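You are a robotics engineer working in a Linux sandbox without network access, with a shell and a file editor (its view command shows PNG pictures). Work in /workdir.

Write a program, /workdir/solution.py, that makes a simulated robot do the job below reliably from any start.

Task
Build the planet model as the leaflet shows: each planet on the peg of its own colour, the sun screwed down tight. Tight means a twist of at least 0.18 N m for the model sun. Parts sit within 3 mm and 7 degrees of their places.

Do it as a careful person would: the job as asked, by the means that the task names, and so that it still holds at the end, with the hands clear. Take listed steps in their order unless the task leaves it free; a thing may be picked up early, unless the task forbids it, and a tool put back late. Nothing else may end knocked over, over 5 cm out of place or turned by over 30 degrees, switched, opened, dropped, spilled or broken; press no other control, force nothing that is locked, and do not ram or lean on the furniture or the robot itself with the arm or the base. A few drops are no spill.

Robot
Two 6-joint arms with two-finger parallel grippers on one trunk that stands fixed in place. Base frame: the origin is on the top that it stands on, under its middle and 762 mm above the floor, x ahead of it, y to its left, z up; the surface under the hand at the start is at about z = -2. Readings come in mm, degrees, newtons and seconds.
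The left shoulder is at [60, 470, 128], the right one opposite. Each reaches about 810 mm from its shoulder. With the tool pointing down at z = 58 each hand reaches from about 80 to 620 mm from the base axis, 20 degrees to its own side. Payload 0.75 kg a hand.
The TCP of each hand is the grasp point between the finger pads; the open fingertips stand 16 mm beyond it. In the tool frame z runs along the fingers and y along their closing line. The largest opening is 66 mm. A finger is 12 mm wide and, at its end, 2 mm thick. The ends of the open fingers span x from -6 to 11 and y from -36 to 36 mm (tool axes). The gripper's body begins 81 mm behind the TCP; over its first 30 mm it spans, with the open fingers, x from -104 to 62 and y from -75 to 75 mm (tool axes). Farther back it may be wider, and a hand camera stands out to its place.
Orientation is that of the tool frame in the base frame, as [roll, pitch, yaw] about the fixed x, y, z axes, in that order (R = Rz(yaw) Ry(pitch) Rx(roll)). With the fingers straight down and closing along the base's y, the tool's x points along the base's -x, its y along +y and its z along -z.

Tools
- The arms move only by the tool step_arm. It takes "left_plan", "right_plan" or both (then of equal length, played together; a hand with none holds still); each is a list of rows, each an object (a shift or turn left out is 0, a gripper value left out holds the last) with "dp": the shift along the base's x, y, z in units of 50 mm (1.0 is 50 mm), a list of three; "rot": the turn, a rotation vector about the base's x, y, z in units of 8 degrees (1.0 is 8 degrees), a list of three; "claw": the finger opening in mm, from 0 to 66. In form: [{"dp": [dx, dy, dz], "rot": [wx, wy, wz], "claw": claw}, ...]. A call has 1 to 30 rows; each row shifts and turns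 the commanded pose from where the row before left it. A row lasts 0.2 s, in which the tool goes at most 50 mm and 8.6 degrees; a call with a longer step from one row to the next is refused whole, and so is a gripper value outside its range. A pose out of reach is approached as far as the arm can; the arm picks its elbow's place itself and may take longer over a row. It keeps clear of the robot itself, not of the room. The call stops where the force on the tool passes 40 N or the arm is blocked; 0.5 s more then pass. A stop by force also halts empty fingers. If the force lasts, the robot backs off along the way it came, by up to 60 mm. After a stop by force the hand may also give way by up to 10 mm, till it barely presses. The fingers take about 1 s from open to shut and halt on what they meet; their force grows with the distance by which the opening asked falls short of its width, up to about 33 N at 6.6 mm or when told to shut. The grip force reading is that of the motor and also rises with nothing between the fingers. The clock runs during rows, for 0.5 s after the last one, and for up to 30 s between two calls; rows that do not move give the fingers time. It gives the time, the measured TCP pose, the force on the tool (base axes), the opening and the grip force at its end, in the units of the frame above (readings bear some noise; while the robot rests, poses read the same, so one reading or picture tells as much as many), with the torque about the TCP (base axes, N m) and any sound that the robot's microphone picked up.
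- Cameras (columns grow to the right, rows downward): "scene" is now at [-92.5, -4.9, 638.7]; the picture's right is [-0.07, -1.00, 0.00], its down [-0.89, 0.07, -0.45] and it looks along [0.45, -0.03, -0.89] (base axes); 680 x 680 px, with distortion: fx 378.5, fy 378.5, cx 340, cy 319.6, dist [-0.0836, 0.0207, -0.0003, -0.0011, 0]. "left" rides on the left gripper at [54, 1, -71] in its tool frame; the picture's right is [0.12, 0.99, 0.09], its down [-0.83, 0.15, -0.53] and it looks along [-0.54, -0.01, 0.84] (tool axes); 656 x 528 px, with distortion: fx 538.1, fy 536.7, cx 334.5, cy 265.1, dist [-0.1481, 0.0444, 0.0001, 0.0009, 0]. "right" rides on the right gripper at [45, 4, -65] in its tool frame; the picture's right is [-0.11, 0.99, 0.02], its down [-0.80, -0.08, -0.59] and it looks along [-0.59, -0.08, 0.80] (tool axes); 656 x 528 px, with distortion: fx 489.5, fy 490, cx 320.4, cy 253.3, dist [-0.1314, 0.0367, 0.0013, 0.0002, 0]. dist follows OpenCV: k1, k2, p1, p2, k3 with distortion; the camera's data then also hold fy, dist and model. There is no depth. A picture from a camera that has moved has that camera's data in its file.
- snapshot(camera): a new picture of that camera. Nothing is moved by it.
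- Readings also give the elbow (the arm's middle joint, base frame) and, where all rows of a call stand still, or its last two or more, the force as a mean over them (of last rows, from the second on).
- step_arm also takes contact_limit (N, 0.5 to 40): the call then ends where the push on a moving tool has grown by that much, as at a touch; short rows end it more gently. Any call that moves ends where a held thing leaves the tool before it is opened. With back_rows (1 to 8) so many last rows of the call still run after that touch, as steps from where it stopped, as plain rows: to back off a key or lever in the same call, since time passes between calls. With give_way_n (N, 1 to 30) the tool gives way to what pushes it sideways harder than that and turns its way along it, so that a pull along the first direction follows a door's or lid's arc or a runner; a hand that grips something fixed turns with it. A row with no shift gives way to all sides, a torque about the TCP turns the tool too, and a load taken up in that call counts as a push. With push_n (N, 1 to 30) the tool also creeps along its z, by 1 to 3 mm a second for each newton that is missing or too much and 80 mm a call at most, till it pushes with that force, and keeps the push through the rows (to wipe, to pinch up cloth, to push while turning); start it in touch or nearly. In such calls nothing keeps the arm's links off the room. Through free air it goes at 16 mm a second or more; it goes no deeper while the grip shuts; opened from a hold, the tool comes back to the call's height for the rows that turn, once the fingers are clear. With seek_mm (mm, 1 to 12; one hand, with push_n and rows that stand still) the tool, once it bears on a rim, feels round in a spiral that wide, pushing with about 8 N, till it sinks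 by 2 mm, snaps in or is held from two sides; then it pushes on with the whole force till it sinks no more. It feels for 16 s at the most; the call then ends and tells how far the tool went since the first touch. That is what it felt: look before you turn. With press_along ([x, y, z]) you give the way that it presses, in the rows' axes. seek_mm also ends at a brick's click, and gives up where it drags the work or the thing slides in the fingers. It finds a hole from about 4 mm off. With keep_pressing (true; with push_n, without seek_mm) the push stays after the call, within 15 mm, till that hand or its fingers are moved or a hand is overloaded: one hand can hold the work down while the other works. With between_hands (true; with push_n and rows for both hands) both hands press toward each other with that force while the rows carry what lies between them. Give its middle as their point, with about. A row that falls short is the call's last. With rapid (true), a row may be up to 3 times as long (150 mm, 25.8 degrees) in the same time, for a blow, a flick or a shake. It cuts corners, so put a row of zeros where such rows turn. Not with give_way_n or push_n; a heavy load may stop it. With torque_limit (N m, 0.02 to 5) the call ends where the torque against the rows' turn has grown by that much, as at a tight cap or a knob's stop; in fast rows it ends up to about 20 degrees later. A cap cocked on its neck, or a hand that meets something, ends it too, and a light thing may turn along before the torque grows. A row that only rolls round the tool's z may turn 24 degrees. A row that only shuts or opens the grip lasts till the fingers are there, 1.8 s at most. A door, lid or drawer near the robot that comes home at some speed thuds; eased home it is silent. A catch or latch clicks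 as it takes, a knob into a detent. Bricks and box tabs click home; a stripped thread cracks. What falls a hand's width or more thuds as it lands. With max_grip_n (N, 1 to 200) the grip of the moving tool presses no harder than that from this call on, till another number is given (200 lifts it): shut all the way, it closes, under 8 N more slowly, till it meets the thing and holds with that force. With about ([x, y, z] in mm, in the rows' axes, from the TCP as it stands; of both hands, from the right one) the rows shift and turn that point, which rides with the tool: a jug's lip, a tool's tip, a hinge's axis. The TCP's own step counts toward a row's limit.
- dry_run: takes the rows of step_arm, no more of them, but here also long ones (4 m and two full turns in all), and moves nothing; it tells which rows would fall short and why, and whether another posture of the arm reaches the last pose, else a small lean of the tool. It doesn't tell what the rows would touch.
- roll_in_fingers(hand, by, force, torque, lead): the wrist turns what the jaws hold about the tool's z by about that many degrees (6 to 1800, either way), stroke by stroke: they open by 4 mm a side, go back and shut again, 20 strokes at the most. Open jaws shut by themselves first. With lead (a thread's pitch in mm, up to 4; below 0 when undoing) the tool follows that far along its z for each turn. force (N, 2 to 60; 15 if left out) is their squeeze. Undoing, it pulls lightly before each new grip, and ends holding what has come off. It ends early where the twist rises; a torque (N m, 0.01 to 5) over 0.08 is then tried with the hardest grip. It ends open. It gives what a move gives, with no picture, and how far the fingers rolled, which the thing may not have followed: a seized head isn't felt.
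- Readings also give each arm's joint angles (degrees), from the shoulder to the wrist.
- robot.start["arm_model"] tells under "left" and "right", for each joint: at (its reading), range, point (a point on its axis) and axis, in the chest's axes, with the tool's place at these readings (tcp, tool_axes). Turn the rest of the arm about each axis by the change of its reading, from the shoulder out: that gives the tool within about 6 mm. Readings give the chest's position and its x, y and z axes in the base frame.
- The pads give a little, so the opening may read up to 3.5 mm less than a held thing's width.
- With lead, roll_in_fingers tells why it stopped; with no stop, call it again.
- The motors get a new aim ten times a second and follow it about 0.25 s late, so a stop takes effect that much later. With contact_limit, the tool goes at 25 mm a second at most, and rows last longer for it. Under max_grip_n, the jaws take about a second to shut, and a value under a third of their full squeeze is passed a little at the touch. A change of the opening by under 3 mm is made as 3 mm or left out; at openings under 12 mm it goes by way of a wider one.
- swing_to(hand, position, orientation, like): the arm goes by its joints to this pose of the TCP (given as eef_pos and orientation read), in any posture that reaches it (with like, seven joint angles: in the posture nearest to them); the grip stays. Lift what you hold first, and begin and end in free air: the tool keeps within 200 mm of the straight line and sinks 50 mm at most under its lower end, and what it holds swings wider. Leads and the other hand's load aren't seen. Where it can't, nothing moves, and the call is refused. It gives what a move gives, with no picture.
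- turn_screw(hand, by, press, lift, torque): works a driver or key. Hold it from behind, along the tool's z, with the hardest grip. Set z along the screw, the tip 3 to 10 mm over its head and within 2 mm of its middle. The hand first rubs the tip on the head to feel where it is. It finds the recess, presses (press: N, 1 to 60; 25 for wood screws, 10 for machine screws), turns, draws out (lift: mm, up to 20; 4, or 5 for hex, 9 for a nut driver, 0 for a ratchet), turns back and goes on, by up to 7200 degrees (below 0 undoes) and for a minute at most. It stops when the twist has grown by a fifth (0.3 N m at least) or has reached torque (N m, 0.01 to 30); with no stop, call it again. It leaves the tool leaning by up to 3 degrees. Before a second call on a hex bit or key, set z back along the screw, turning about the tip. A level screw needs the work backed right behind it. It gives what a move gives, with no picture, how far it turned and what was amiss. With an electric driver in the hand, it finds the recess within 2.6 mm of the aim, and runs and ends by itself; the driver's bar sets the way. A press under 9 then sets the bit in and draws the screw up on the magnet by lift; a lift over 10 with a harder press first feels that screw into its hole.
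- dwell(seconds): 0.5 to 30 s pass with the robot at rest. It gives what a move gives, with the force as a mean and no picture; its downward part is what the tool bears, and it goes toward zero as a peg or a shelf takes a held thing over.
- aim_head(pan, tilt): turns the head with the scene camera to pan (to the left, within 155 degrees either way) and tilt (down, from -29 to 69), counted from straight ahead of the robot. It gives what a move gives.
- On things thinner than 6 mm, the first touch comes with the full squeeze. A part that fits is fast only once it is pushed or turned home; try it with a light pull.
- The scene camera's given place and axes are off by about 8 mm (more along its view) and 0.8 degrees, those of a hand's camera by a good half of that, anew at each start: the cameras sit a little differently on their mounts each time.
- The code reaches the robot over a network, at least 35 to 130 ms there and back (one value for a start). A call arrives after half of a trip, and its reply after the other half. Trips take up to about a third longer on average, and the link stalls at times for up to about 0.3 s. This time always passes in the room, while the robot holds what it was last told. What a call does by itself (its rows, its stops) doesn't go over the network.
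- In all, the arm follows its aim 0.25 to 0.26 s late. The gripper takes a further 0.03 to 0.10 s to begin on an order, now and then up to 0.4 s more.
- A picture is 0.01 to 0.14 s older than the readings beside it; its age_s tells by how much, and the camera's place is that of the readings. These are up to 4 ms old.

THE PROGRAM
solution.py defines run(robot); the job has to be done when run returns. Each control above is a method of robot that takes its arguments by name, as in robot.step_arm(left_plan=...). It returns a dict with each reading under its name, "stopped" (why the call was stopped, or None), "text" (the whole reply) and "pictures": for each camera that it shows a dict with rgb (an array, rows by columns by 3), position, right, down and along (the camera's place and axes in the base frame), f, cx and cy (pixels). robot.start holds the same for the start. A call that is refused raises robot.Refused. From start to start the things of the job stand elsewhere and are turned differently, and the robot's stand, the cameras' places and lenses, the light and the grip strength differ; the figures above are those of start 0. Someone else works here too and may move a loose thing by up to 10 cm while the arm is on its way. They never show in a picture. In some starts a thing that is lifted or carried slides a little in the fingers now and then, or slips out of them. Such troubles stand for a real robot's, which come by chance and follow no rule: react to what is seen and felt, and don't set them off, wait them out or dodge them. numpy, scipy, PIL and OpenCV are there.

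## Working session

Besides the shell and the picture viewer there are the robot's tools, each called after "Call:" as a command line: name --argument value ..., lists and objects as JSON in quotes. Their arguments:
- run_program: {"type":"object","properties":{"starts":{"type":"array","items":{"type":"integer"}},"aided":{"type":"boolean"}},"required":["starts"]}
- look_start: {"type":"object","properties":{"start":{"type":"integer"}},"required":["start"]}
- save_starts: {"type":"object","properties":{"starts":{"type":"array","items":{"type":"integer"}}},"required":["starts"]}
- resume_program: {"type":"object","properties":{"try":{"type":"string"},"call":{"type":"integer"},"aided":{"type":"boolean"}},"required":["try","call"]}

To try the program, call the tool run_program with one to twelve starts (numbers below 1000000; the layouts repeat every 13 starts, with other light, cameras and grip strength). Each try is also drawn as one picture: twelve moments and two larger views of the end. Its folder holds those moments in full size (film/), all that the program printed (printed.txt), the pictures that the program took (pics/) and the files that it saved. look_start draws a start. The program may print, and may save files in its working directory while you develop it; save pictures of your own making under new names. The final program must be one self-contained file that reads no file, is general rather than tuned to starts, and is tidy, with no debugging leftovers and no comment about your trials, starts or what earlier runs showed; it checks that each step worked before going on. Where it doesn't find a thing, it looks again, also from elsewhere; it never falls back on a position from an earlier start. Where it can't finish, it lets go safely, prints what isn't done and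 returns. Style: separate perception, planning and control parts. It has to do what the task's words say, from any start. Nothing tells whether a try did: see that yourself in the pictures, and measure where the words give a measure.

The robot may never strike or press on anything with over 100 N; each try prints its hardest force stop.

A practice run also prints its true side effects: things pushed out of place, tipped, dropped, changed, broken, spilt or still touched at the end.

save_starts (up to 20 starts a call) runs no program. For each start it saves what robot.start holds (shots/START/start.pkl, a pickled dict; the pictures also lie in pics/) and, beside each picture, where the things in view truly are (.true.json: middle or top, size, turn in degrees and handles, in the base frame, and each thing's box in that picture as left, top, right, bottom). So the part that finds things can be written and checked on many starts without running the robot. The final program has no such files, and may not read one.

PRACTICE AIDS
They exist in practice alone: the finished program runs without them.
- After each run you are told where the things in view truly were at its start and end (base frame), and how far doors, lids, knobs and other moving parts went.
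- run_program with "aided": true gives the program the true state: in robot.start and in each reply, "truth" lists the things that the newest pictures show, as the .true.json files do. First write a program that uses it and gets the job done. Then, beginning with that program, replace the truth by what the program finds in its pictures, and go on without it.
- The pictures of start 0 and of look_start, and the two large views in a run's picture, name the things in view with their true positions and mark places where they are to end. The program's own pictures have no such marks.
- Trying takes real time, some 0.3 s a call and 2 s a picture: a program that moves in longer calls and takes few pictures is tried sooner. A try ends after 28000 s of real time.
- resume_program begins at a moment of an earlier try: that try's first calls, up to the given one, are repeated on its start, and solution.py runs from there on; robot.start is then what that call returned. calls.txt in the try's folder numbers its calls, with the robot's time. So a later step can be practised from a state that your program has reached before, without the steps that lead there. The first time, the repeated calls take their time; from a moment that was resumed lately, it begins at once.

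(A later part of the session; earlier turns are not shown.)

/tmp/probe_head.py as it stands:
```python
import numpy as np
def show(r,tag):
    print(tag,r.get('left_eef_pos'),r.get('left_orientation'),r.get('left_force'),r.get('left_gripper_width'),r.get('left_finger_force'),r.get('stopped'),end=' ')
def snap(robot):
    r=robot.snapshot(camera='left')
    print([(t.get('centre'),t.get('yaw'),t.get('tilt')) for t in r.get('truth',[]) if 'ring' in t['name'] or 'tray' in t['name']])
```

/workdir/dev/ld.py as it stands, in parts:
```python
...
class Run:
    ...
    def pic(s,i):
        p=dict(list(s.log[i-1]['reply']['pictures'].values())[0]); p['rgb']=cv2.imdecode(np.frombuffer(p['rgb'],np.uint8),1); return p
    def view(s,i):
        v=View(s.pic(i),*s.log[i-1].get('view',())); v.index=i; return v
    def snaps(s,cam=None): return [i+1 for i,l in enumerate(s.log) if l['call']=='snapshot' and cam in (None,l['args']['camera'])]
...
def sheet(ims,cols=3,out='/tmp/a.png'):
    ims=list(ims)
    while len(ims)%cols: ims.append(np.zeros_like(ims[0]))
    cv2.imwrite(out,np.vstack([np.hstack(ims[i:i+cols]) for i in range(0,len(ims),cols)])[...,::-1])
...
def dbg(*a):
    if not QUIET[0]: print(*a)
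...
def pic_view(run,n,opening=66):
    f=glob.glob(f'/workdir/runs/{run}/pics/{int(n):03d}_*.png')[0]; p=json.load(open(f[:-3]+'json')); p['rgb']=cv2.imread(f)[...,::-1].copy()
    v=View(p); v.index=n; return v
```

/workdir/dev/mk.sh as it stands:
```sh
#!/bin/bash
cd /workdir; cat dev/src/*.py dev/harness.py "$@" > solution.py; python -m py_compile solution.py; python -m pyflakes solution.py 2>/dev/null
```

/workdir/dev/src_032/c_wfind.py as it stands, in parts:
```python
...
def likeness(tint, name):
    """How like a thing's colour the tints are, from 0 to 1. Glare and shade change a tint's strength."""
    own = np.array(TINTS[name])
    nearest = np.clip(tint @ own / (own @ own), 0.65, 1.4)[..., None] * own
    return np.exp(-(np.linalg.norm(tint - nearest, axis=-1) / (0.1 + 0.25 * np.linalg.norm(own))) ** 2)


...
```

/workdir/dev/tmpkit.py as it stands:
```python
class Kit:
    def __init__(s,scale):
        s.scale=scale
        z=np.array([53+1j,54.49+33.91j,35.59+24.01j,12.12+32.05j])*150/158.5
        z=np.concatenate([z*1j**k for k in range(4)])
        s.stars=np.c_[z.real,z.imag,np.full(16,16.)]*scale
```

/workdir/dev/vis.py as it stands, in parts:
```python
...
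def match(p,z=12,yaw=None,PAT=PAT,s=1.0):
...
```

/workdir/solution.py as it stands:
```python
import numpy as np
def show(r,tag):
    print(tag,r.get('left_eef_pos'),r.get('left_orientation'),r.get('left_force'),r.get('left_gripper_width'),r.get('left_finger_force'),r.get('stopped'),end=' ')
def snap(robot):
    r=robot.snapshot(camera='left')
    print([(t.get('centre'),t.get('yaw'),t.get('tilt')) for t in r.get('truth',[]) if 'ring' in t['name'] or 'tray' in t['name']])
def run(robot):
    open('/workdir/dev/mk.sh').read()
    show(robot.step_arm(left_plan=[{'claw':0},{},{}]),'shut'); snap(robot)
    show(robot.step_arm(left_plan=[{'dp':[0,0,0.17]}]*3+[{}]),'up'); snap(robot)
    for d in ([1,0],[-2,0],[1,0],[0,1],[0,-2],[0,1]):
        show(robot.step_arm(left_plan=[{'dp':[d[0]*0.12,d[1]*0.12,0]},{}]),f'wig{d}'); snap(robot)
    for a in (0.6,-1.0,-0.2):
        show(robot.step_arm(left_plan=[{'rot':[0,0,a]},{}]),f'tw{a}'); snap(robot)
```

```bash
cd /workdir; cp dev/release_032.py solution.py; cat dev/src/c_view.py
```

```text
# ======================================================================================
# Perception
# ======================================================================================

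class Camera:
    """A camera at one pose; that of a hand knows where the fingers are in its picture."""

    def __init__(self, picture, camera=None, tool=None, opening=None):
        self.matrix = np.array([[picture['f'], 0, picture['cx']],
                                [0, picture.get('fy', picture['f']), picture['cy']], [0, 0, 1.0]])
        self.distortion = np.array(picture.get('dist', np.zeros(5)), float)
        self.camera = stated_pose(picture) if camera is None else camera
        self.tool, self.opening = tool, opening
        self.free = np.ones(np.shape(picture['rgb'])[:2], np.uint8)
        if tool is not None:
            self._mask_fingers()

    @property
    def eye(self):
        return self.camera[:3, 3]

    def _mask_fingers(self):
        for side in (-1, 1):
            sections = [finger_section(z, side, self.opening, 0.7) for z in np.linspace(FINGER_TIP + 0.7, -50, 12)]
            for near, far in zip(sections, sections[1:]):
                corners = self.project(carry(self.tool, np.vstack([near, far])))
                cv2.fillConvexPoly(self.free, cv2.convexHull(np.round(corners).astype(np.int32)), 0)
        self.free = cv2.erode(self.free, np.ones((5, 5), np.uint8))

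    def project(self, points):
        local = (np.atleast_2d(points) - self.eye) @ self.camera[:3, :3]
        x, y = (local[:, :2] / np.maximum(local[:, 2:], 1.0)).T
        k1, k2, p1, p2, k3 = self.distortion
        r2 = np.minimum(x * x + y * y, 3.0)
        radial = 1 + r2 * (k1 + r2 * (k2 + r2 * k3))
        bent = np.c_[x * radial + 2 * p1 * x * y + p2 * (r2 + 2 * x * x),
                     y * radial + 2 * p2 * x * y + p1 * (r2 + 2 * y * y)]
        pixels = bent * np.diag(self.matrix)[:2] + self.matrix[:2, 2]
        pixels[local[:, 2] < 1.0] = -1e4
        return np.clip(pixels, -1e4, 1e4)

    def rays(self, pixels):
        flat = cv2.undistortPointsIter(np.array(pixels, float).reshape(-1, 1, 2), self.matrix, self.distortion,
                                       None, None, (cv2.TERM_CRITERIA_COUNT, 20, 0)).reshape(-1, 2)
        return unit(np.c_[flat, np.ones(len(flat))] @ self.camera[:3, :3].T)

    def on_plane(self, pixels, height):
        rays = self.rays(pixels)
        return self.eye + rays * ((height - self.eye[2]) / np.minimum(rays[:, 2:], -0.02))

    def pixel_size(self, point):
        """How many mm a pixel spans at a point."""
        return np.linalg.norm(point - self.eye, axis=-1) / self.matrix[0, 0]

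    def frames(self, pixels, border=3):
        """Which pixels lie in the picture."""
        return np.all((pixels >= border) & (pixels < np.array(self.free.shape[::-1]) - border - 1), axis=1)

    def shows(self, pixels):
        """Which pixels lie in the picture and off the fingers."""
        u, v = np.clip(np.round(pixels), 0, np.array(self.free.shape[::-1]) - 1).astype(int).T
        return self.frames(pixels) & (self.free[v, u] > 0)

    def sees(self, points):
        """Which points lie in the picture and not behind a finger."""
        pixels = self.project(points)
        between = self.tool is not None and np.abs(carry(inverse(self.tool), points)[:, 1]) < self.opening / 2 - 1
        return self.shows(pixels) | (self.frames(pixels) & between)

    def pixel_rates(self, points, origin):
        """How the points' pixels change with a twist about origin: an array of n x 2 x 6."""
        here = self.project(points)
        by_shift = np.stack([(self.project(points + 0.01 * axis) - here) / 0.01 for axis in np.eye(3)], axis=2)
        return np.concatenate([by_shift, np.cross((points - origin)[:, None, :], by_shift)], axis=2)


class View(Camera):
    """One picture with its camera."""

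    OPPONENTS = np.float32([[0.12, 0.23, 0.04], [0.45, -0.55, 0.1], [0.25, 0.4, -0.65]])

    def __init__(self, picture, camera=None, tool=None, opening=None):
        super().__init__(picture, camera, tool, opening)
        self.rgb = np.asarray(picture['rgb'], np.uint8)
        self.features = cv2.GaussianBlur(self.rgb @ self.OPPONENTS.T, (0, 0), 0.9)

    @cached_property
    def tint(self):
        """Each pixel's colour against that of the wood in the picture, which takes out the camera's colour cast.

        It is bounded, since the ratio to a nearly empty channel means little.
        """
        logs = np.log(cv2.GaussianBlur(self.rgb.astype(np.float32), (0, 0), 0.8) + 12)
        chroma = logs[..., ::2] - logs[..., 1:2]
        wood = (self.free > 0) & (chroma[..., 0] > chroma[..., 1] + 0.05) & (self.rgb[..., 1] > 60)
        return np.clip(chroma - np.median(chroma[wood], axis=0) if wood.any() else chroma, -1.1, 1.1)

    @cached_property
    def edges(self):
        return edge_field(self.features)

    def sample(self, image, pixels):
        """The image's values at an array of pixels with two leading axes."""
        pixels = np.asarray(pixels, np.float32)
        return cv2.remap(image, pixels[..., 0], pixels[..., 1], cv2.INTER_LINEAR, borderMode=cv2.BORDER_REPLICATE)


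def stated_pose(picture):
    u, _, v = np.linalg.svd(np.c_[picture['right'], picture['down'], picture['along']])
    return pose(picture['position'], u @ v)


def doubled(directions):
    """Directions, given as complex numbers, as pairs in which opposite directions are the same."""
    square = directions ** 2
    return np.stack([square.real, square.imag], axis=-1).astype(np.float32)


def edge_field(features):
    """The doubled direction across the edge at each pixel; its length nears 1 on clear edges."""
    field = doubled(cv2.Sobel(features, -1, 1, 0) + 1j * cv2.Sobel(features, -1, 0, 1)).sum(axis=2) / 64
    return field / (np.linalg.norm(field, axis=2, keepdims=True) + 2.0)


# ---- The stars on the base -----------------------------------------------------------

def blueness(rgb):
    red, _, blue = np.moveaxis(cv2.GaussianBlur(rgb.astype(np.float32), (0, 0), 0.8), 2, 0)
    return (blue - red) / (blue + red + 10)


def star_spots(view):
    """Light spots wholly surrounded by something bluer, as rows of column, row and area.

    Glare bleaches the base, so several levels of blueness are tried.
    """
    tint = blueness(view.rgb)
    rows, columns = tint.shape
    taken = np.zeros(tint.shape, bool)
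    spots = []
    for level in (0.12, 0.2, 0.04, -0.04, -0.12):
        blue = tint > level
        _, labels, boxes, _ = cv2.connectedComponentsWithStats((~blue).astype(np.uint8))
        for index in np.flatnonzero((boxes[:, 4] >= 8) & (boxes[:, 4] <= 9000)):
            left, top, width, height, _ = boxes[index]
            if min(left, top, columns - left - width, rows - top - height) < 4:
                continue
            window = np.s_[top - 4:top + height + 4, left - 4:left + width + 4]
            spot = (labels[window] == index).astype(np.uint8)
            near = cv2.dilate(spot, np.ones((5, 5))) > 0
            around = (cv2.dilate(spot, np.ones((9, 9))) > 0) & ~near & blue[window]
            if taken[window][spot > 0].any() or not around.any():
                continue
            red = view.rgb[window][..., 0].astype(float)
            dark, light = np.median(red[around]), np.percentile(red[spot > 0], 90)
            if light < 1.25 * dark + 20:
                continue
            weight = np.clip(((red - dark) / (light - dark) - 0.25) / 0.5, 0, 1) * near
            v, u = np.mgrid[window]
            spots.append((np.average(u, weights=weight), np.average(v, weights=weight), weight.sum()))
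            taken[window] |= weight > 0.5
    return np.array(spots).reshape(-1, 3)


def match_stars(view, spots, stars, table, yaw):
    """A rough level pose of the base that lays its stars on the spots, or None."""
    if len(spots) < 5:
        return None
    seen = view.on_plane(spots[np.argsort(-spots[:, 2])[:40], :2], table + stars[0, 2]) @ [1, 1j, 0]
    known = stars @ [1, 1j, 0]
    pairs = [(i, j) for i, j in itertools.combinations(range(min(len(seen), 18)), 2)
             if 25 < abs(seen[i] - seen[j]) < 135]
    if not pairs:
        return None
    i, j, a, b = np.array([pair + (a, b) for pair in pairs for a, b in itertools.permutations(range(16), 2)]).T
    turn = (seen[j] - seen[i]) / (known[b] - known[a])
    shift = seen[i] - turn * known[a]
    likely = (np.abs(np.abs(turn) - 1) < 0.17) & (np.abs(wrap(np.angle(turn) - yaw)) <= np.pi / 4 + 0.02)
    if not likely.any():
        return None
    turn, shift = turn[likely], shift[likely]
    misses = np.abs((turn[:, None] * known + shift[:, None])[:, :, None] - seen).min(axis=2)
    scores = np.exp(-(misses / 3) ** 2).sum(axis=1)
    best = scores.argmax()
    if scores[best] < 4.4:
        return None
    guess = turn[best] * known + shift[best]
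    pixels = view.project(np.c_[guess.real, guess.imag, table + stars[:, 2]])
    return pose([shift[best].real, shift[best].imag, table], rot_z(np.angle(turn[best]))), pixels, misses[best] < 4


def locate_by_stars(view, kit, former, doubt):
    """The base's pose and the number of stars that agree with it, or None.

    The base is level and as high as in its former pose; doubt gives how far (mm, radians) the view may belie
    that. Its pattern repeats every quarter turn, so the turn nearest to the former one is given.
    """
    spots = star_spots(view)
    rough = match_stars(view, spots, kit.stars, former[2, 3], yaw_of(former))
    if rough is None:
        return None
    start, pixels, used = rough
    prior = np.diag(1 / np.array([1e3, 1e3, doubt[0], doubt[1], doubt[1], 10.0]) ** 2)
    T = start
    for tolerance in (None, None, None, 6.0, 3.0, 1.5, 1.0, 0.7, 0.7):
        points = carry(T, kit.stars)
        expected = view.project(points)
        if tolerance is not None:
            pixels = expected
        distances = np.linalg.norm(pixels[:, None] - spots[None, :, :2], axis=2)
        weight = used * 1.0 if tolerance is None else 1 / (1 + (distances.min(axis=1) / tolerance) ** 4) ** 2
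        miss = (spots[distances.argmin(axis=1), :2] - expected).ravel()
        rates = view.pixel_rates(points, T[:3, 3]).reshape(-1, 6)
        weighted = rates.T * np.repeat(weight, 2) / 0.15 ** 2
        T = nudged(T, np.linalg.solve(weighted @ rates + prior, weighted @ miss + prior @ twist_between(T, start)))
    agreeing = int((distances.min(axis=1) < 0.8).sum())
    return (T, agreeing) if agreeing >= 5 else None


# ---- Calibration of a hand and its camera --------------------------------------------

class Calibration:
    """Relates an arm's joint readings to where its tool and camera truly are."""

    SPREAD = np.r_[np.radians([0.7, 1.0, 1.0, 2.5, 2.5, 2.5]),    # joint offsets
                   np.radians([0.05, 0.2, 0.15, 0.15]),           # sag of joints 2 to 5, per N m
                   4.0, 4.0, 5.0, np.radians([0.3, 0.3, 0.3])]    # the camera on its bracket

    def __init__(self, chain, stated_mount, values=None):
        self.chain = chain
        self.stated_mount = stated_mount
        self.values = np.zeros(len(self.SPREAD)) if values is None else values
        self.mount = nudged(stated_mount, self.values[10:])
        self.frame = pose()

    def error(self, q):
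        return self.values[:6] + np.r_[0, self.values[6:10], 0] * self.chain.gravity(q)

    def tool(self, q):
        return self.frame @ self.chain.forward(q + self.error(q))

    def camera(self, q):
        return self.tool(q) @ self.mount

    def readings_for(self, tool, spare=3.0):
        """The joint readings at which the tool truly has this pose, or None if it can't."""
        true = self.chain.backward(inverse(self.frame) @ tool, 0.5)
        if true is None:
            return None
        q = true - self.error(true - self.error(true))
        check = self.chain.backward(self.chain.forward(q), spare)
        return q if check is not None and np.allclose(check, q, atol=1e-3) else None


def fit_calibration(calibration, sightings, scale_spread):
    """Fits a calibration to sightings (joint readings, pose of the base in the camera) of the resting base.

    Gives the calibration, the base's pose, the factor on the kit's size and each sighting's miss in mm.
    """
    first = levelled(calibration.camera(sightings[-1][0]) @ sightings[-1][1])
    spread = np.r_[Calibration.SPREAD, 50.0, 50.0, 30.0, 1.0, scale_spread]
    noise = np.r_[0.35, 0.35, 0.35, np.radians([0.1, 0.1, 0.1])]

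    def unpack(x):
        x = x * spread
        return (Calibration(calibration.chain, calibration.stated_mount, x[:16]),
                nudged(first, np.r_[x[16:19], 0, 0, x[19]]), 1 + x[20])

    def misses(x):
        trial, base, factor = unpack(x)
        return np.array([twist_between(base, trial.camera(q) @ pose(seen[:3, 3] * factor, seen[:3, :3]))
                         for q, seen in sightings])

    best = least_squares(lambda x: np.r_[(misses(x) / noise).ravel(), x], np.zeros(len(spread)), method='lm').x
    return *unpack(best), np.linalg.norm(misses(best) / noise * noise[0], axis=1)


# ---- Fitting a shape to the edges in pictures ----------------------------------------

@dataclass
class Fit:
    pose: np.ndarray
    support: float          # the share of the visible outline that lies on an edge
    count: int              # how many outline points were visible

    def holds(self, support=0.6, count=25):
        return self.support >= support and self.count >= count

    def merit(self):
        return self.count * (self.support - 0.45)


def visible_outline(view, shape, T, others=()):
    """The shape's outline as far as the view shows it: points, their pixels and the pixels' normals."""
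    eye = carry(inverse(T), view.eye)
    local, along = joined([solid.outline(eye) for solid in shape])
    points = carry(T, local)
    pixels = view.project(points)
    step = view.project(carry(T, local + 0.05 * along)) - pixels
    keep = view.sees(points)
    keep[keep] = ~hidden_by(shape, eye, local[keep], -0.15) & ~hidden_by(others, view.eye, points[keep], 0.5)
    return points[keep], pixels[keep], unit(np.c_[step[:, 1], -step[:, 0]])[keep]


def edge_offsets(view, pixels, normals, reach):
    """For each pixel, the way along its normal to the likeliest edge, and how clear that edge is (0 to 1)."""
    steps = np.arange(-np.ceil(reach) - 2, np.ceil(reach) + 2.1, 0.5)
    line = pixels[:, None] + steps[:, None] * normals[:, None]
    aside = 1.2 * normals[:, None, ::-1] * [1, -1]
    profile = sum(view.sample(view.features, line + k * aside) for k in (-1, 0, 1)) / 3
    slope = np.linalg.norm(profile[:, 2:] - profile[:, :-2], axis=2)
    before, here, after = slope[:, :-2], slope[:, 1:-1], slope[:, 2:]
    clearness = here ** 2 / (here ** 2 + 1.5 ** 2) * ((here >= before) & (here > after))
    merit = clearness * here ** 0.3 * np.exp(-(steps[2:-2] / reach) ** 2)
    pick = np.arange(len(pixels)), merit.argmax(axis=1)
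    bend = np.minimum(before[pick] - 2 * here[pick] + after[pick], -1e-6)
    return steps[2:-2][pick[1]] + np.clip(0.25 * (before[pick] - after[pick]) / bend, -0.5, 0.5), clearness[pick]


def twist_scores(view, shape, T, twists, others=()):
    """For each twist of the pose T, how well it lays the shape's outline on edges, up to 1."""
    points, _, normals = visible_outline(view, shape, T, others)
    if len(points) < 10:
        return np.zeros(len(twists))
    thin = slice(None, None, 1 + len(points) // 250)
    moved = (points[thin] - T[:3, 3]) @ Rotation.from_rotvec(-twists[:, 3:]).as_matrix()
    pixels = view.project((moved + T[:3, 3] + twists[:, None, :3]).reshape(-1, 3)).reshape(len(twists), -1, 2)
    return (view.sample(view.edges, pixels) * doubled(normals[thin] @ [1, 1j])).sum(axis=2).mean(axis=1)


def best_twist(view, shape, T, twists, others=()):
    scores = twist_scores(view, shape, T, twists, others)
    return nudged(T, twists[scores.argmax()]) if scores.any() else T


def level_shifts(view, T, reach):
    """Twists that shift a pose level by up to reach mm, about two pixels apart."""
    count = min(2 * int(reach / view.pixel_size(T[:3, 3]) / 2) + 3, 61)
    shifts = grid((-reach, reach, count), (-reach, reach, count))
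    shifts = shifts[np.linalg.norm(shifts, axis=1) <= reach]
    return np.c_[shifts, np.zeros((len(shifts), 4))]


def turns_about(axis, degrees, step=0.5):
    """Twists that turn a pose about an axis by up to so many degrees."""
    return np.outer(np.radians(np.arange(-degrees, degrees + 0.01, step)), np.r_[0, 0, 0, axis])


def trust(shifts, turns, axes=np.eye(3)):
    """The information matrix of a pose that is in doubt by so many mm along and degrees about the given axes."""
    spread = np.r_[np.broadcast_to(shifts, 3), np.radians(np.broadcast_to(turns, 3))]
    both = np.kron(np.eye(2), axes)
    return both @ np.diag(spread ** -2.0) @ both.T


def fit_shape(view, shape, start, prior, others=(), first_reach=5.0):
    """Refines a shape's pose on the view's edges; prior is the trust in start, others are solids that may hide it."""
    T = start
    for reach in (first_reach, first_reach, 4.0, 3.0, 2.5, 2.0, 1.5, 1.5):
        points, pixels, normals = visible_outline(view, shape, T, others)
        if not len(points):
            return Fit(start, 0.0, 0)
        offsets, clearness = edge_offsets(view, pixels, normals, reach)
        rates = np.einsum('nk,nkj->nj', normals, view.pixel_rates(points, T[:3, 3]))
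        weighted = rates.T * clearness / (1 + (offsets / (0.5 * reach)) ** 2) ** 2
        T = nudged(T, np.linalg.solve(prior + weighted @ rates, prior @ twist_between(T, start) + weighted @ offsets))
    field = view.sample(view.edges, (pixels + offsets[:, None] * normals)[None])[0]
    parallel = (field * doubled(normals @ [1, 1j])).sum(axis=1) > np.maximum(0.85 * np.linalg.norm(field, axis=1), 0.3)
    return Fit(T, float(np.mean((np.abs(offsets) < 1.2) & parallel)), len(points))
```

```bash
cd /workdir; cat dev/src/c_wfind.py | sed -n '1,140p'; ls runs/*/log.pkl | tr '\n' ' '
```

```text
# ---- Finding things whose place is not known -----------------------------------------

FAR_EDGE = 480.0            # beyond this x the bench is taken up by other people's things


def likeness(tint, name):
    """How like a thing's colour the tints are, from 0 to 1. Glare and shade change a tint's strength."""
    own = np.array(TINTS[name])
    nearest = np.clip(tint @ own / (own @ own), 0.65, 1.4)[..., None] * own
    return np.exp(-(np.linalg.norm(tint - nearest, axis=-1) / (0.1 + 0.25 * np.linalg.norm(own))) ** 2)


def tint_at(view, points):
    pixels = view.project(points)
    pixels = pixels[view.shows(pixels)]
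    return np.median(view.sample(view.tint, pixels[None])[0], axis=0) if len(pixels) else np.full(2, 9.0)


def round_about(count):
    return np.exp(2j * np.pi * np.arange(count) / count)


def rectangle(width, length):
    """Points on a rectangle and their normals, as complex numbers."""
    run = np.linspace(-0.45, 0.45, int(min(length, 60)))
    points = np.r_[width / 2 + 1j * length * run, width * run + 0.5j * length]
    normals = np.repeat([1, 1j], len(run))
    return np.r_[points, -points], np.r_[normals, -normals]


def stencil_mean(image, offsets, weights=1.0):
    """For each pixel, the weighted mean of an image at the given offsets (column + 1j * row) from it."""
    half = int(np.abs(offsets).max()) + 1
    kernel = np.zeros((2 * half + 1, 2 * half + 1), np.float32)
    np.add.at(kernel, tuple(np.round([offsets.imag, offsets.real]).astype(int) + half), weights / len(offsets))
    return cv2.filter2D(np.float32(image), -1, kernel, borderType=cv2.BORDER_CONSTANT)


def outline_scores(edges, offsets, normals):
    """For each pixel, how well an outline round it lies on edges, up to 1."""
    return sum(stencil_mean(edges[..., k], offsets, doubled(normals)[:, k]) for k in (0, 1))


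def peaks(scores, count, least):
    """The row and column of the highest local maxima."""
    rows, columns = np.nonzero((scores >= cv2.dilate(scores, np.ones((9, 9)))) & (scores > least))
    order = np.argsort(-scores[rows, columns])[:count]
    return list(zip(rows[order], columns[order]))


class Plane:
    """A square patch of a level plane onto which pictures are laid: x runs along its rows, y down its columns."""

    def __init__(self, centre, half, step):
        x, y = np.meshgrid(*[np.arange(-half, half + step, step)] * 2)
        self.points = np.dstack([x, y, 0 * x]) + centre
        self.step = step

    def lay(self, view, image):
        """A view's image on the plane, and where the view shows the plane."""
        pixels = view.project(self.points.reshape(-1, 3))
        size = self.points.shape[:2]
        return view.sample(image, pixels.reshape(*size, 2)), view.shows(pixels).reshape(size)

    def colour_map(self, views, name):
        laid = [self.lay(view, view.tint) for view in views]
        return sum(likeness(tint, name) * seen for tint, seen in laid) / np.maximum(sum(seen for _, seen in laid), 1)


def spot_base(view, table):
    """The rough position of the bare base, a blue disc in front of the robot, or None."""
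    plane = Plane([240, -40, table + 14], 330, 3)
    blue = plane.colour_map([view], 'base')
    inside = np.outer([30, 45, 58, 66], round_about(40)).ravel()
    scores = stencil_mean(blue, inside / plane.step) - 2 * stencil_mean(blue, 86 * round_about(60) / plane.step)
    return next((plane.points[peak] - 14 * UP for peak in peaks(scores * (plane.points[..., 0] < 480), 1, 0.3)), None)


def spot_rim(view, base, former):
    """The former pose of the base, shifted to where the view shows a circle as wide as its rim, or None."""
    rim = base.shape[0]
    plane = Plane(former[:3, 3] + 2 * rim.half * UP, 230, 1.2)
    features, seen = plane.lay(view, view.features)
    normals = round_about(180)
    scores = outline_scores(edge_field(features) * seen[..., None], rim.radius / plane.step * normals, normals)
    scores *= stencil_mean(plane.colour_map([view], 'base'), 0.85 * rim.radius / plane.step * normals) > 0.08
    return next((pose(plane.points[peak] - 2 * rim.half * UP, former[:3, :3]) for peak in peaks(scores, 1, 0.15)), None)


def spot_tray(views, guess, reach, turn, growth):
    """The tray whose lilac rim the views show, or None; it is within so many mm, degrees and mm of the guess."""
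    plane = Plane(guess.place[:3, 3] + (Tray.HEIGHT - 2) * UP, reach + 190, 2)
    lilac = plane.colour_map(views, 'tray')
    ridges = cv2.GaussianBlur(lilac, (0, 0), 1.5) - cv2.GaussianBlur(lilac, (0, 0), 6)
    near = np.linalg.norm((plane.points - guess.place[:3, 3])[..., :2], axis=2) <= reach
    best, found = 0.04, None
    for degrees, more in grid((-turn, turn, max(turn + 1, 9)), (-growth, growth, growth // 3 * 2 + 1)):
        tray = Tray(pose(rot=rot_z(yaw_of(guess.place) + np.radians(degrees))), guess.length + more, guess.room)
        rim = rectangle(tray.width, tray.length)[0] * np.exp(1j * yaw_of(tray.place))
        scores = stencil_mean(ridges, rim / plane.step) * near
        for peak in peaks(scores, 1, best):
            tray.place[:3, 3] = *plane.points[peak][:2], guess.place[2, 3]
            best, found = scores[peak], tray
    return found


def plane_in(view, height, step):
    """A level plane that fills the view."""
    return Plane(view.on_plane(view.matrix[:2, 2], height)[0], 240, step)


def end_colours(part):
    """The colours of an arm's long and short end."""
    return ['land' if planet == 'earth' else planet for planet in ARMS[part.name][:2]]


def stripes_of(view, part, table):
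    """Level poses along the likeliest stripes that have an arm's colour and end in those of its planets."""
    plane = plane_in(view, table + 13, 2)
    colour, *ends = (plane.colour_map([view], name) for name in (part.name, *end_colours(part)))
    ridges = cv2.GaussianBlur(colour ** 2, (0, 0), 1) - cv2.GaussianBlur(colour ** 2, (0, 0), 7)
    far, short = (cv2.dilate(cv2.blur(end, (4, 4)), np.ones((7, 7))) + 0.15 for end in ends)

    def score(turn):
        end = np.array([turn * part.shape[1].half[0] / plane.step])
        beyond = np.maximum(*(stencil_mean(ridges, side * (end + 14 * turn / plane.step)) for side in (-1, 1)))
        stripe = stencil_mean(ridges, np.linspace(-0.9, 0.9, 54) * end) - np.maximum(beyond, 0) / 2
        return stripe * stencil_mean(far, end) * stencil_mean(short, -end) * (plane.points[..., 0] < FAR_EDGE)

    turns = round_about(120)
    scores = np.array([score(turn) for turn in turns])
    return [pose(plane.points[row, column], rot_z(np.angle(turns[scores[:, row, column].argmax()])))
            for row, column in peaks(scores.max(axis=0), 3, 0.02)]


def fit_arm(view, part, T, others):
    """Fits an arm whose bar lies about on the right line of the picture; its distance and slope are searched."""
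    sight, still = unit(T[:3, 3] - view.eye), np.zeros(3)
    across = unit(np.cross(sight, T[:3, 0]))
runs/003_start0/log.pkl runs/004_start0/log.pkl runs/004_start5/log.pkl runs/004_start7/log.pkl runs/007_start7/log.pkl runs/008_start7/log.pkl runs/009_start7/log.pkl runs/010_start0/log.pkl runs/010_start1/log.pkl runs/010_start10/log.pkl runs/010_start11/log.pkl runs/010_start12/log.pkl runs/010_start2/log.pkl runs/010_start3/log.pkl runs/010_start4/log.pkl runs/010_start5/log.pkl runs/010_start6/log.pkl runs/010_start8/log.pkl runs/010_start9/log.pkl runs/011_start16/log.pkl runs/011_start20/log.pkl runs/011_start27/log.pkl runs/011_start32/log.pkl runs/012_start5/log.pkl runs/013_start5/log.pkl runs/014_start0/log.pkl runs/014_start11/log.pkl runs/014_start5/log.pkl runs/014_start7/log.pkl runs/015_start7/log.pkl runs/016_start7/log.pkl runs/017_start7/log.pkl runs/018_start7/log.pkl runs/019_start1/log.pkl runs/019_start2/log.pkl runs/019_start3/log.pkl runs/019_start4/log.pkl runs/020_start45/log.pkl runs/020_start47/log.pkl runs/020_start48/log.pkl runs/020_start49/log.pkl runs/021_start52/log.pkl runs/021_start57/log.pkl runs/021_start59/log.pkl runs/021_start62/log.pkl runs/021_start63/log.pkl runs/021_start64/log.pkl runs/022_start61/log.pkl runs/022_start68/log.pkl runs/022_start70/log.pkl runs/022_start75/log.pkl runs/022_start76/log.pkl runs/023_start75/log.pkl runs/024_start75/log.pkl runs/025_start75/log.pkl runs/026_start61/log.pkl runs/027_start75/log.pkl runs/028_start75/log.pkl runs/031_start1003/log.pkl runs/031_start1004/log.pkl runs/031_start1007/log.pkl runs/031_start1019/log.pkl runs/031_start103/log.pkl runs/031_start104/log.pkl 
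```

```bash
cd /workdir; grep -l "came along" runs/*/printed.txt runs/*/dbg.txt; python - <<'E'
import glob,re,numpy as np
rows=[]
for f in sorted(glob.glob('runs/*/dbg.txt')):
    part=None; trays=[]; g=False
    for l in open(f):
        m=re.match(r'\[(\d+)\] ===== (\w+)',l)
        if m: part=m[2]
        m=re.match(r'\[(\d+)\]    tray (\d+) (\S+)',l)
        if m:
            t=(int(m[1]),int(m[2]),float(m[3]))
            if g and trays and t[0]-trays[-1][0]<9: rows.append((f.split('/')[1],part,trays[-1],t))
            trays.append(t); g=False
        if 'gripped' in l: g=True
print(len(rows))
a=np.array([(r[2][2],r[3][2]) for r in rows]); print(np.percentile(a,[0,2,5,10,25,50],axis=0))
for r in rows:
    if r[3][2]<0.55 or r[2][2]<0.6: print(r)
E
```

```text
112
[[0.83   0.54  ]
 [0.89   0.8822]
 [0.921  0.92  ]
 [0.941  0.94  ]
 [0.96   0.96  ]
 [0.98   0.98  ]]
('022_start75', 'ring', (573, 53, 0.97), (579, 39, 0.54))
```

```bash
cd /workdir; grep -n "tray\|ring" runs/022_start75/dbg.txt | tail -22 | cut -c1-170; cat > /tmp/t1.py <<'E'
exec(open('/workdir/dev/ld.py').read())
vs=[pic_view('032_start205',n) for n in (760,762,768)]
ims=[]
for v in vs:
    L=likeness(v.tint,'tray'); ims.append(cv2.resize(np.dstack([(L*255).astype(np.uint8)]*3),(440,354))[::-1,::-1])
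r=Run('022_start75')
for i in (573,579):
    v=r.view(i); ims.append(cv2.resize(v.rgb,(440,354))[::-1,::-1])
sheet(ims)
E
python /tmp/t1.py
```

```text
621:[558]    bring [-0.02  0.31  0.98]
634:[568] ===== ring t 977.4 real 1688 cpu 121
636:[571]   fit loose ring [ 0.5 -0.2 -0.4  0.2  0.9 -0. ] 1.0 202
637:[571]    tray 65 0.96 [0. 0. 0.]
638:[573]   fit loose ring [-0.4 -0.3 -0.2  0.6 -0.6  0. ] 0.89 220
639:[573]    tray 53 0.97 [ 0.   -2.14  0.  ]
640:[575]    bring [-0.09  0.08  0.17]
641:[576]    bring [ 0.19 -0.63  0.63]
643:[579]    tray 39 0.54 [ 5.   -1.43  0.  ]
644:[579]   fit held ring [-0.4 -0.3 -1.4  0.7 -5.9  2.6] 0.8 198 2
646:[581]   fit held ring [ 0.   0.1  0.2  0.7 -0.2  0.3] 0.93 198 1
650:[583]   fit held ring [ 0.   0.   0.   0.1 -0.   0. ] 0.93 198 1
654:[584]    bring [-0.62  0.08 -1.29]
655:[585]    bring [-0.6  -0.13 -0.4 ]
656:[586]    bring [-0.6  -0.13 -0.4 ]
657:[587]    bring [-0.6  -0.13 -0.4 ]
658:[588]    bring [-0.6  -0.13 -0.4 ]
665:[593]   fit held ring [-0.   0.   0.2  0.6  0.2  0.1] 0.91 199 1
669:[598]   fit on seat ring [-0.1 -1.6  1.   0.4 -0.3 -0. ] 0.93 189
670:[598] RESULT ring [-0.6  1.5  1. ] yaw 0.0 tilt [0.1 0.5] <ring [133, 17, 61] y-16 t0> <base [211, -19, 31] y-114 t0>
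684:[602]   fit on seat ring [ 0.3 -0.4  1.2  0.2  0.7  0. ] 0.97 144
695:[604]   fit on seat ring [-0.  -0.6  2.4  1.6 -1.2 -0. ] 0.99 193
```

View /tmp/a.png

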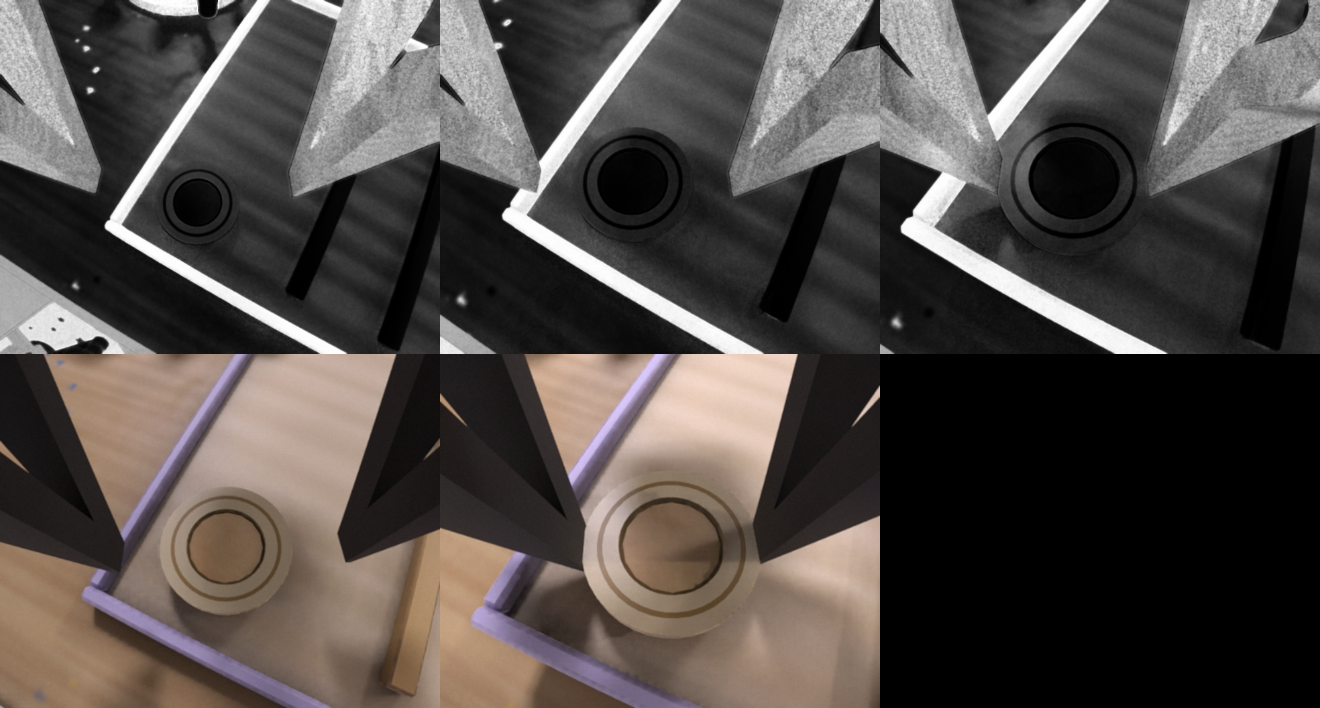

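```bash
cd /workdir; cat /tmp/probe_head.py - > solution.py <<'E'
def run(robot):
    open('/workdir/dev/mk.sh').read()
    show(robot.step_arm(left_plan=[{'claw':0},{},{}]),'shut'); snap(robot)
    show(robot.step_arm(left_plan=[{'dp':[0,0,0.17]}]*3+[{}]),'up'); snap(robot)
    for a in (-0.5,-0.5,-0.5,0.5,0.5,0.5,0.5,0.5):
        show(robot.step_arm(left_plan=[{'rot':[0,0,a]},{}]),f'tw{a}'); snap(robot)
E
```

```text
(no output)
```

Call:
resume_program --try "032_start205" --call 708 --aided true

```text
start 205: the program ran to its end; ended at 1263 s after 20 calls; force stops 0; side effects: orrery ring is still touched; picture: runs/036_start205/film.png
truly, at the start (base frame, mm): star base middle [331.0, -76.0, 31.0], turned -117.0 degrees; white orbit arm middle [234.0, 205.0, 17.0], turned 93.0 degrees; orange orbit arm middle [288.0, 227.0, 17.0], turned -81.0 degrees; pink orbit arm middle [353.0, 217.0, 17.0], turned -80.0 degrees; purple orbit arm middle [402.0, 239.0, 17.0], turned 93.0 degrees; planet mercury middle [244.0, -458.0, 11.0], turned -78.0 degrees; planet venus middle [322.0, -415.0, 12.0], turned -150.0 degrees; planet earth middle [318.0, -297.0, 13.0], turned -68.0 degrees; planet mars middle [383.0, -331.0, 12.0], turned 38.0 degrees; planet jupiter middle [329.0, -374.0, 20.0], turned 78.0 degrees; planet saturn middle [257.0, -366.0, 17.0], turned 36.0 degrees; planet uranus middle [223.0, -326.0, 15.0], turned 34.0 degrees; planet neptune middle [387.0, -268.0, 15.0], turned 97.0 degrees; planet ring middle [409.0, 127.0, 11.0], turned -78.0 degrees; model sun middle [387.0, -399.0, 30.0], turned -52.0 degrees; crank sharpener middle [533.0, 428.0, 53.0], turned -83.0 degrees
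truly, at the end (base frame, mm): star base middle [213.0, -19.0, 31.0], turned -130.0 degrees; white orbit arm middle [210.0, -23.0, 23.0], turned -132.0 degrees; orange orbit arm middle [208.0, -14.0, 35.0], turned 138.0 degrees; pink orbit arm middle [214.0, -25.0, 46.0], turned -87.0 degrees; purple orbit arm middle [218.0, -18.0, 57.0], turned 9.0 degrees; planet mercury middle [176.0, -25.0, 72.0], turned -87.0 degrees; planet venus middle [260.0, -12.0, 74.0], turned 140.0 degrees; planet earth middle [210.0, 34.0, 63.0], turned -125.0 degrees; planet mars middle [217.0, -83.0, 62.0], turned 43.0 degrees; planet jupiter middle [267.0, -67.0, 59.0], turned 130.0 degrees; planet saturn middle [148.0, 39.0, 55.0], turned 154.0 degrees; planet uranus middle [273.0, 47.0, 43.0], turned 46.0 degrees; planet neptune middle [147.0, -92.0, 42.0], turned 158.0 degrees; planet ring middle [411.0, 127.0, 36.0], turned -70.0 degrees; model sun middle [213.0, -19.0, 91.0], turned -174.0 degrees; parts tray middle [323.0, 210.0, 2.0], turned -89.0 degrees
shut [402.5, 119.8, 25.1] [179.9, -11.7, 29.1] [-2.9, 3.0, 4.8] 49.1 27.5 None [([410.0, 126.0, 11.0], -79.0, 0), ([319.0, 209.0, 2.0], -87.0, 0)]
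up [400.9, 120.7, 32.9] [-178.6, -11.2, 29.5] [0.1, -0.5, -5.1] 49.1 27.7 None [([408.0, 128.0, 19.0], -78.0, 3), ([316.0, 209.0, 11.0], -86.0, 3)]
tw-0.5 [402.7, 118.1, 36.3] [-179.2, -11.3, 26.0] [3.3, -3.7, -3.9] 49.1 27.9 None [([410.0, 124.0, 22.0], -81.0, 3), ([323.0, 210.0, 10.0], -89.0, 3)]
tw-0.5 [402.7, 117.8, 41.0] [-179.6, -11.4, 21.5] [0.9, -2.0, -1.0] 49.0 27.3 None [([410.0, 124.0, 26.0], -86.0, 2), ([323.0, 210.0, 2.0], -89.0, 0)]
tw-0.5 [402.8, 118.4, 40.7] [-179.5, -11.1, 17.5] [2.5, -2.7, -0.5] 49.0 27.9 None [([410.0, 124.0, 26.0], -90.0, 2), ([323.0, 210.0, 2.0], -89.0, 0)]
tw0.5 [403.5, 120.0, 44.5] [-179.5, -11.4, 21.2] [-1.4, 0.7, -0.7] 49.0 27.6 None [([411.0, 126.0, 30.0], -86.0, 2), ([323.0, 210.0, 2.0], -89.0, 0)]
tw0.5 [403.9, 120.6, 46.7] [-179.9, -11.5, 25.2] [-1.3, 2.2, -1.1] 49.0 28.2 None [([411.0, 127.0, 32.0], -82.0, 3), ([323.0, 210.0, 2.0], -89.0, 0)]
tw0.5 [404.3, 120.5, 50.6] [179.7, -11.7, 29.5] [-2.2, 2.5, -0.4] 49.0 27.9 None [([411.0, 127.0, 36.0], -78.0, 3), ([323.0, 210.0, 2.0], -89.0, 0)]
tw0.5 [404.5, 121.0, 50.4] [179.6, -11.8, 33.4] [-2.0, 2.3, -0.9] 49.0 27.3 None [([411.0, 128.0, 36.0], -74.0, 3), ([323.0, 210.0, 2.0], -89.0, 0)]
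tw0.5 [404.6, 120.6, 50.3] [179.4, -11.9, 37.5] [-2.2, 3.4, 0.5] 49.0 28.0 None [([411.0, 127.0, 36.0], -70.0, 4), ([323.0, 210.0, 2.0], -89.0, 0)]
```

```bash
cd /workdir; cp dev/release_032.py solution.py; cat > /tmp/t2.py <<'E'
exec(open('/workdir/dev/ld.py').read())
import re
ims=[]
for f in sorted(glob.glob('/workdir/runs/*/dbg.txt')):
    part=None; run=f.split('/')[-2]; r=None; plan=''
    for l in open(f):
        m=re.match(r'\[(\d+)\] ===== (\w+)',l)
        if m: part=m[2]
        if ' plan ' in l: plan=l.split()[-2]
        if part=='ring' and 'gripped' in l:
            i=int(re.match(r'\[(\d+)',l)[1])
            try: r=r or Run(run)
            except Exception as e: continue
            s=next((k for k in r.snaps() if k>i),None)
            if s is None: continue
            t=[(t['name'][-4:],t['centre'][2],t['tilt']) for t in r.log[s-1]['reply'].get('truth',[]) if 'ring' in t['name'] or ('tray' in t['name'] and t['centre'][1]>0)]
            side=r.log[s-1]['args']['camera']
            print(run,int(run.split('start')[1])%13,i,s,plan,l.split()[2:],r.log[i-1]['reply'].get(side+'_force'),r.log[s-2]['reply'].get(side+'_force'),t)
            im=np.ascontiguousarray(cv2.resize(r.pic(s)['rgb'],(220,177),interpolation=cv2.INTER_AREA)[::-1,::-1]); cv2.putText(im,run,(2,12),0,0.4,(255,255,0)); ims.append(im)
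sheet(ims,6)
E
python /tmp/t2.py
```

```text
009_start7 7 439 441 0. ['32.1', '0.8', '56.27546620233239', '[', '0.39', '-0.08', '1.92]'] [1.9, -1.4, -0.9] [-0.4, 0.2, -2.5] [('ring', 16.0, 23), ('tray', 7.0, 0)]
011_start16 3 350 352 0. ['50.7', '32.7', '51.964878636926294', '[', '0.34', '-0.38', '-0.71]'] [0.5, -0.9, 3.0] [1.0, -0.5, -1.9] [('ring', 57.0, 0), ('tray', 9.0, 0)]
015_start7 7 447 449 h-30p20 ['52.8', '53.93'] [-1.9, 2.5, 7.4] [0.1, -0.2, -2.5] [('ring', 45.0, 0), ('tray', 7.0, 0)]
019_start1 1 691 693 h-30p31 ['50.9', '52.3'] [-0.7, 1.7, 2.5] [-0.1, -0.7, -1.8] [('ring', 46.0, 0), ('tray', 7.0, 0)]
019_start2 2 559 561 h-90p0 ['49.2', '51.87'] [-1.8, 2.6, 1.1] [0.7, -1.0, -2.1] [('ring', 44.0, 0), ('tray', 3.0, 0)]
019_start3 3 721 723 h-30p21 ['50.4', '51.87'] [-1.3, 2.0, -0.1] [1.1, -0.3, -2.5] [('ring', 46.0, 0), ('tray', 9.0, 0)]
019_start4 4 595 597 h-90p0 ['51.1', '53.23'] [-3.0, 4.0, 1.6] [0.3, -0.7, -1.9] [('ring', 46.0, 1), ('tray', 8.0, 0)]
020_start45 6 579 581 h-30p30 ['50.6', '53.14'] [-0.9, 0.6, 5.2] [0.1, -0.5, -1.5] [('ring', 45.0, 0), ('tray', 6.0, 0)]
020_start47 8 544 546 h-30p31 ['49.4', '52.12'] [-1.0, 1.6, 4.9] [-0.2, -0.3, -2.7] [('ring', 45.0, 0), ('tray', 6.0, 0)]
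020_start48 9 595 597 h-15p30 ['51.7', '52.56'] [0.2, 0.1, 1.1] [0.0, 0.2, -1.8] [('ring', 47.0, 1), ('tray', 5.0, 0)]
021_start52 0 600 602 h-30p20 ['51.2', '52.74'] [-1.6, 1.3, 0.5] [1.7, 0.5, -1.6] [('ring', 46.0, 0), ('tray', 8.0, 0)]
021_start57 5 575 577 h-45p30 ['49.2', '50.89'] [-0.5, 0.1, -0.5] [-0.6, -0.1, -2.9] [('ring', 42.0, 1), ('tray', 2.0, 0)]
021_start59 7 562 564 h150p-22 ['52.7', '53.84'] [-0.9, 1.0, 7.6] [1.1, -0.3, -2.6] [('ring', 45.0, 0), ('tray', 7.0, 0)]
021_start62 10 651 653 h-30p20 ['49.0', '50.79'] [-3.2, 4.0, 0.7] [0.8, -0.2, -5.0] [('ring', 38.0, 6), ('tray', 18.0, 6)]
021_start62 10 776 778 h-75p13 ['48.8', '50.79'] [0.3, 2.4, 3.5] [-0.5, -0.9, -1.2] [('ring', 35.0, 20), ('tray', 66.0, 30)]
021_start63 11 607 609 h-30p31 ['49.9', '52.53'] [-2.0, 2.9, 0.5] [0.6, -0.7, -1.7] [('ring', 41.0, 0), ('tray', 1.0, 0)]
021_start64 12 592 594 h-30p20 ['49.1', '51.15'] [-0.6, 1.8, 1.3] [-0.6, -1.1, -2.7] [('ring', 45.0, 0), ('tray', 7.0, 0)]
022_start61 9 626 628 h150p-22 ['49.9', '52.8'] [-0.8, 1.3, 1.0] [1.2, -0.6, -1.7] [('ring', 45.0, 0), ('tray', 5.0, 0)]
022_start68 3 603 605 h150p-13 ['50.7', '51.6'] [-0.7, 1.3, 1.5] [0.0, 0.1, -2.7] [('ring', 47.0, 0), ('tray', 9.0, 0)]
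022_start70 5 600 602 h-45p20 ['49.3', '50.63'] [-0.2, 1.5, 0.9] [0.3, -0.9, -1.1] [('ring', 39.0, 0), ('tray', 2.0, 0)]
022_start75 10 577 579 h-150p-12 ['49.3', '50.87'] [-1.5, 2.4, -0.2] [1.2, -1.0, -4.8] [('ring', 37.0, 7), ('tray', 18.0, 7)]
022_start76 11 574 576 h-60p20 ['49.7', '52.54'] [-0.1, 0.7, 2.7] [0.8, 0.5, -2.6] [('ring', 40.0, 0), ('tray', 1.0, 0)]
031_start1003 2 541 543 h-45p30 ['49.0', '51.93'] [1.1, 0.1, 1.9] [0.2, -0.6, -2.7] [('ring', 43.0, 0), ('tray', 3.0, 0)]
031_start1004 3 699 701 h-150p-12 ['50.8', '51.92'] [-2.0, 1.9, 4.6] [2.0, -1.3, -1.8] [('ring', 49.0, 1), ('tray', 9.0, 0)]
031_start1007 6 576 578 h-60p21 ['51.3', '53.04'] [-2.1, 2.0, 1.7] [0.5, -1.3, -1.9] [('ring', 45.0, 0), ('tray', 6.0, 0)]
031_start1019 5 583 585 h-45p20 ['48.3', '50.84'] [-2.8, 1.9, 0.7] [0.9, -0.2, -1.8] [('ring', 41.0, 1), ('tray', 2.0, 0)]
031_start103 12 614 616 h-45p31 ['49.9', '51.27'] [-0.3, 1.0, 4.4] [1.1, 0.4, -2.3] [('ring', 46.0, 0), ('tray', 7.0, 0)]
031_start104 0 567 569 h45p30 ['52.0', '53.06'] [-0.1, -1.3, 2.9] [0.4, 0.1, -2.0] [('ring', 47.0, 0), ('tray', 8.0, 0)]
```

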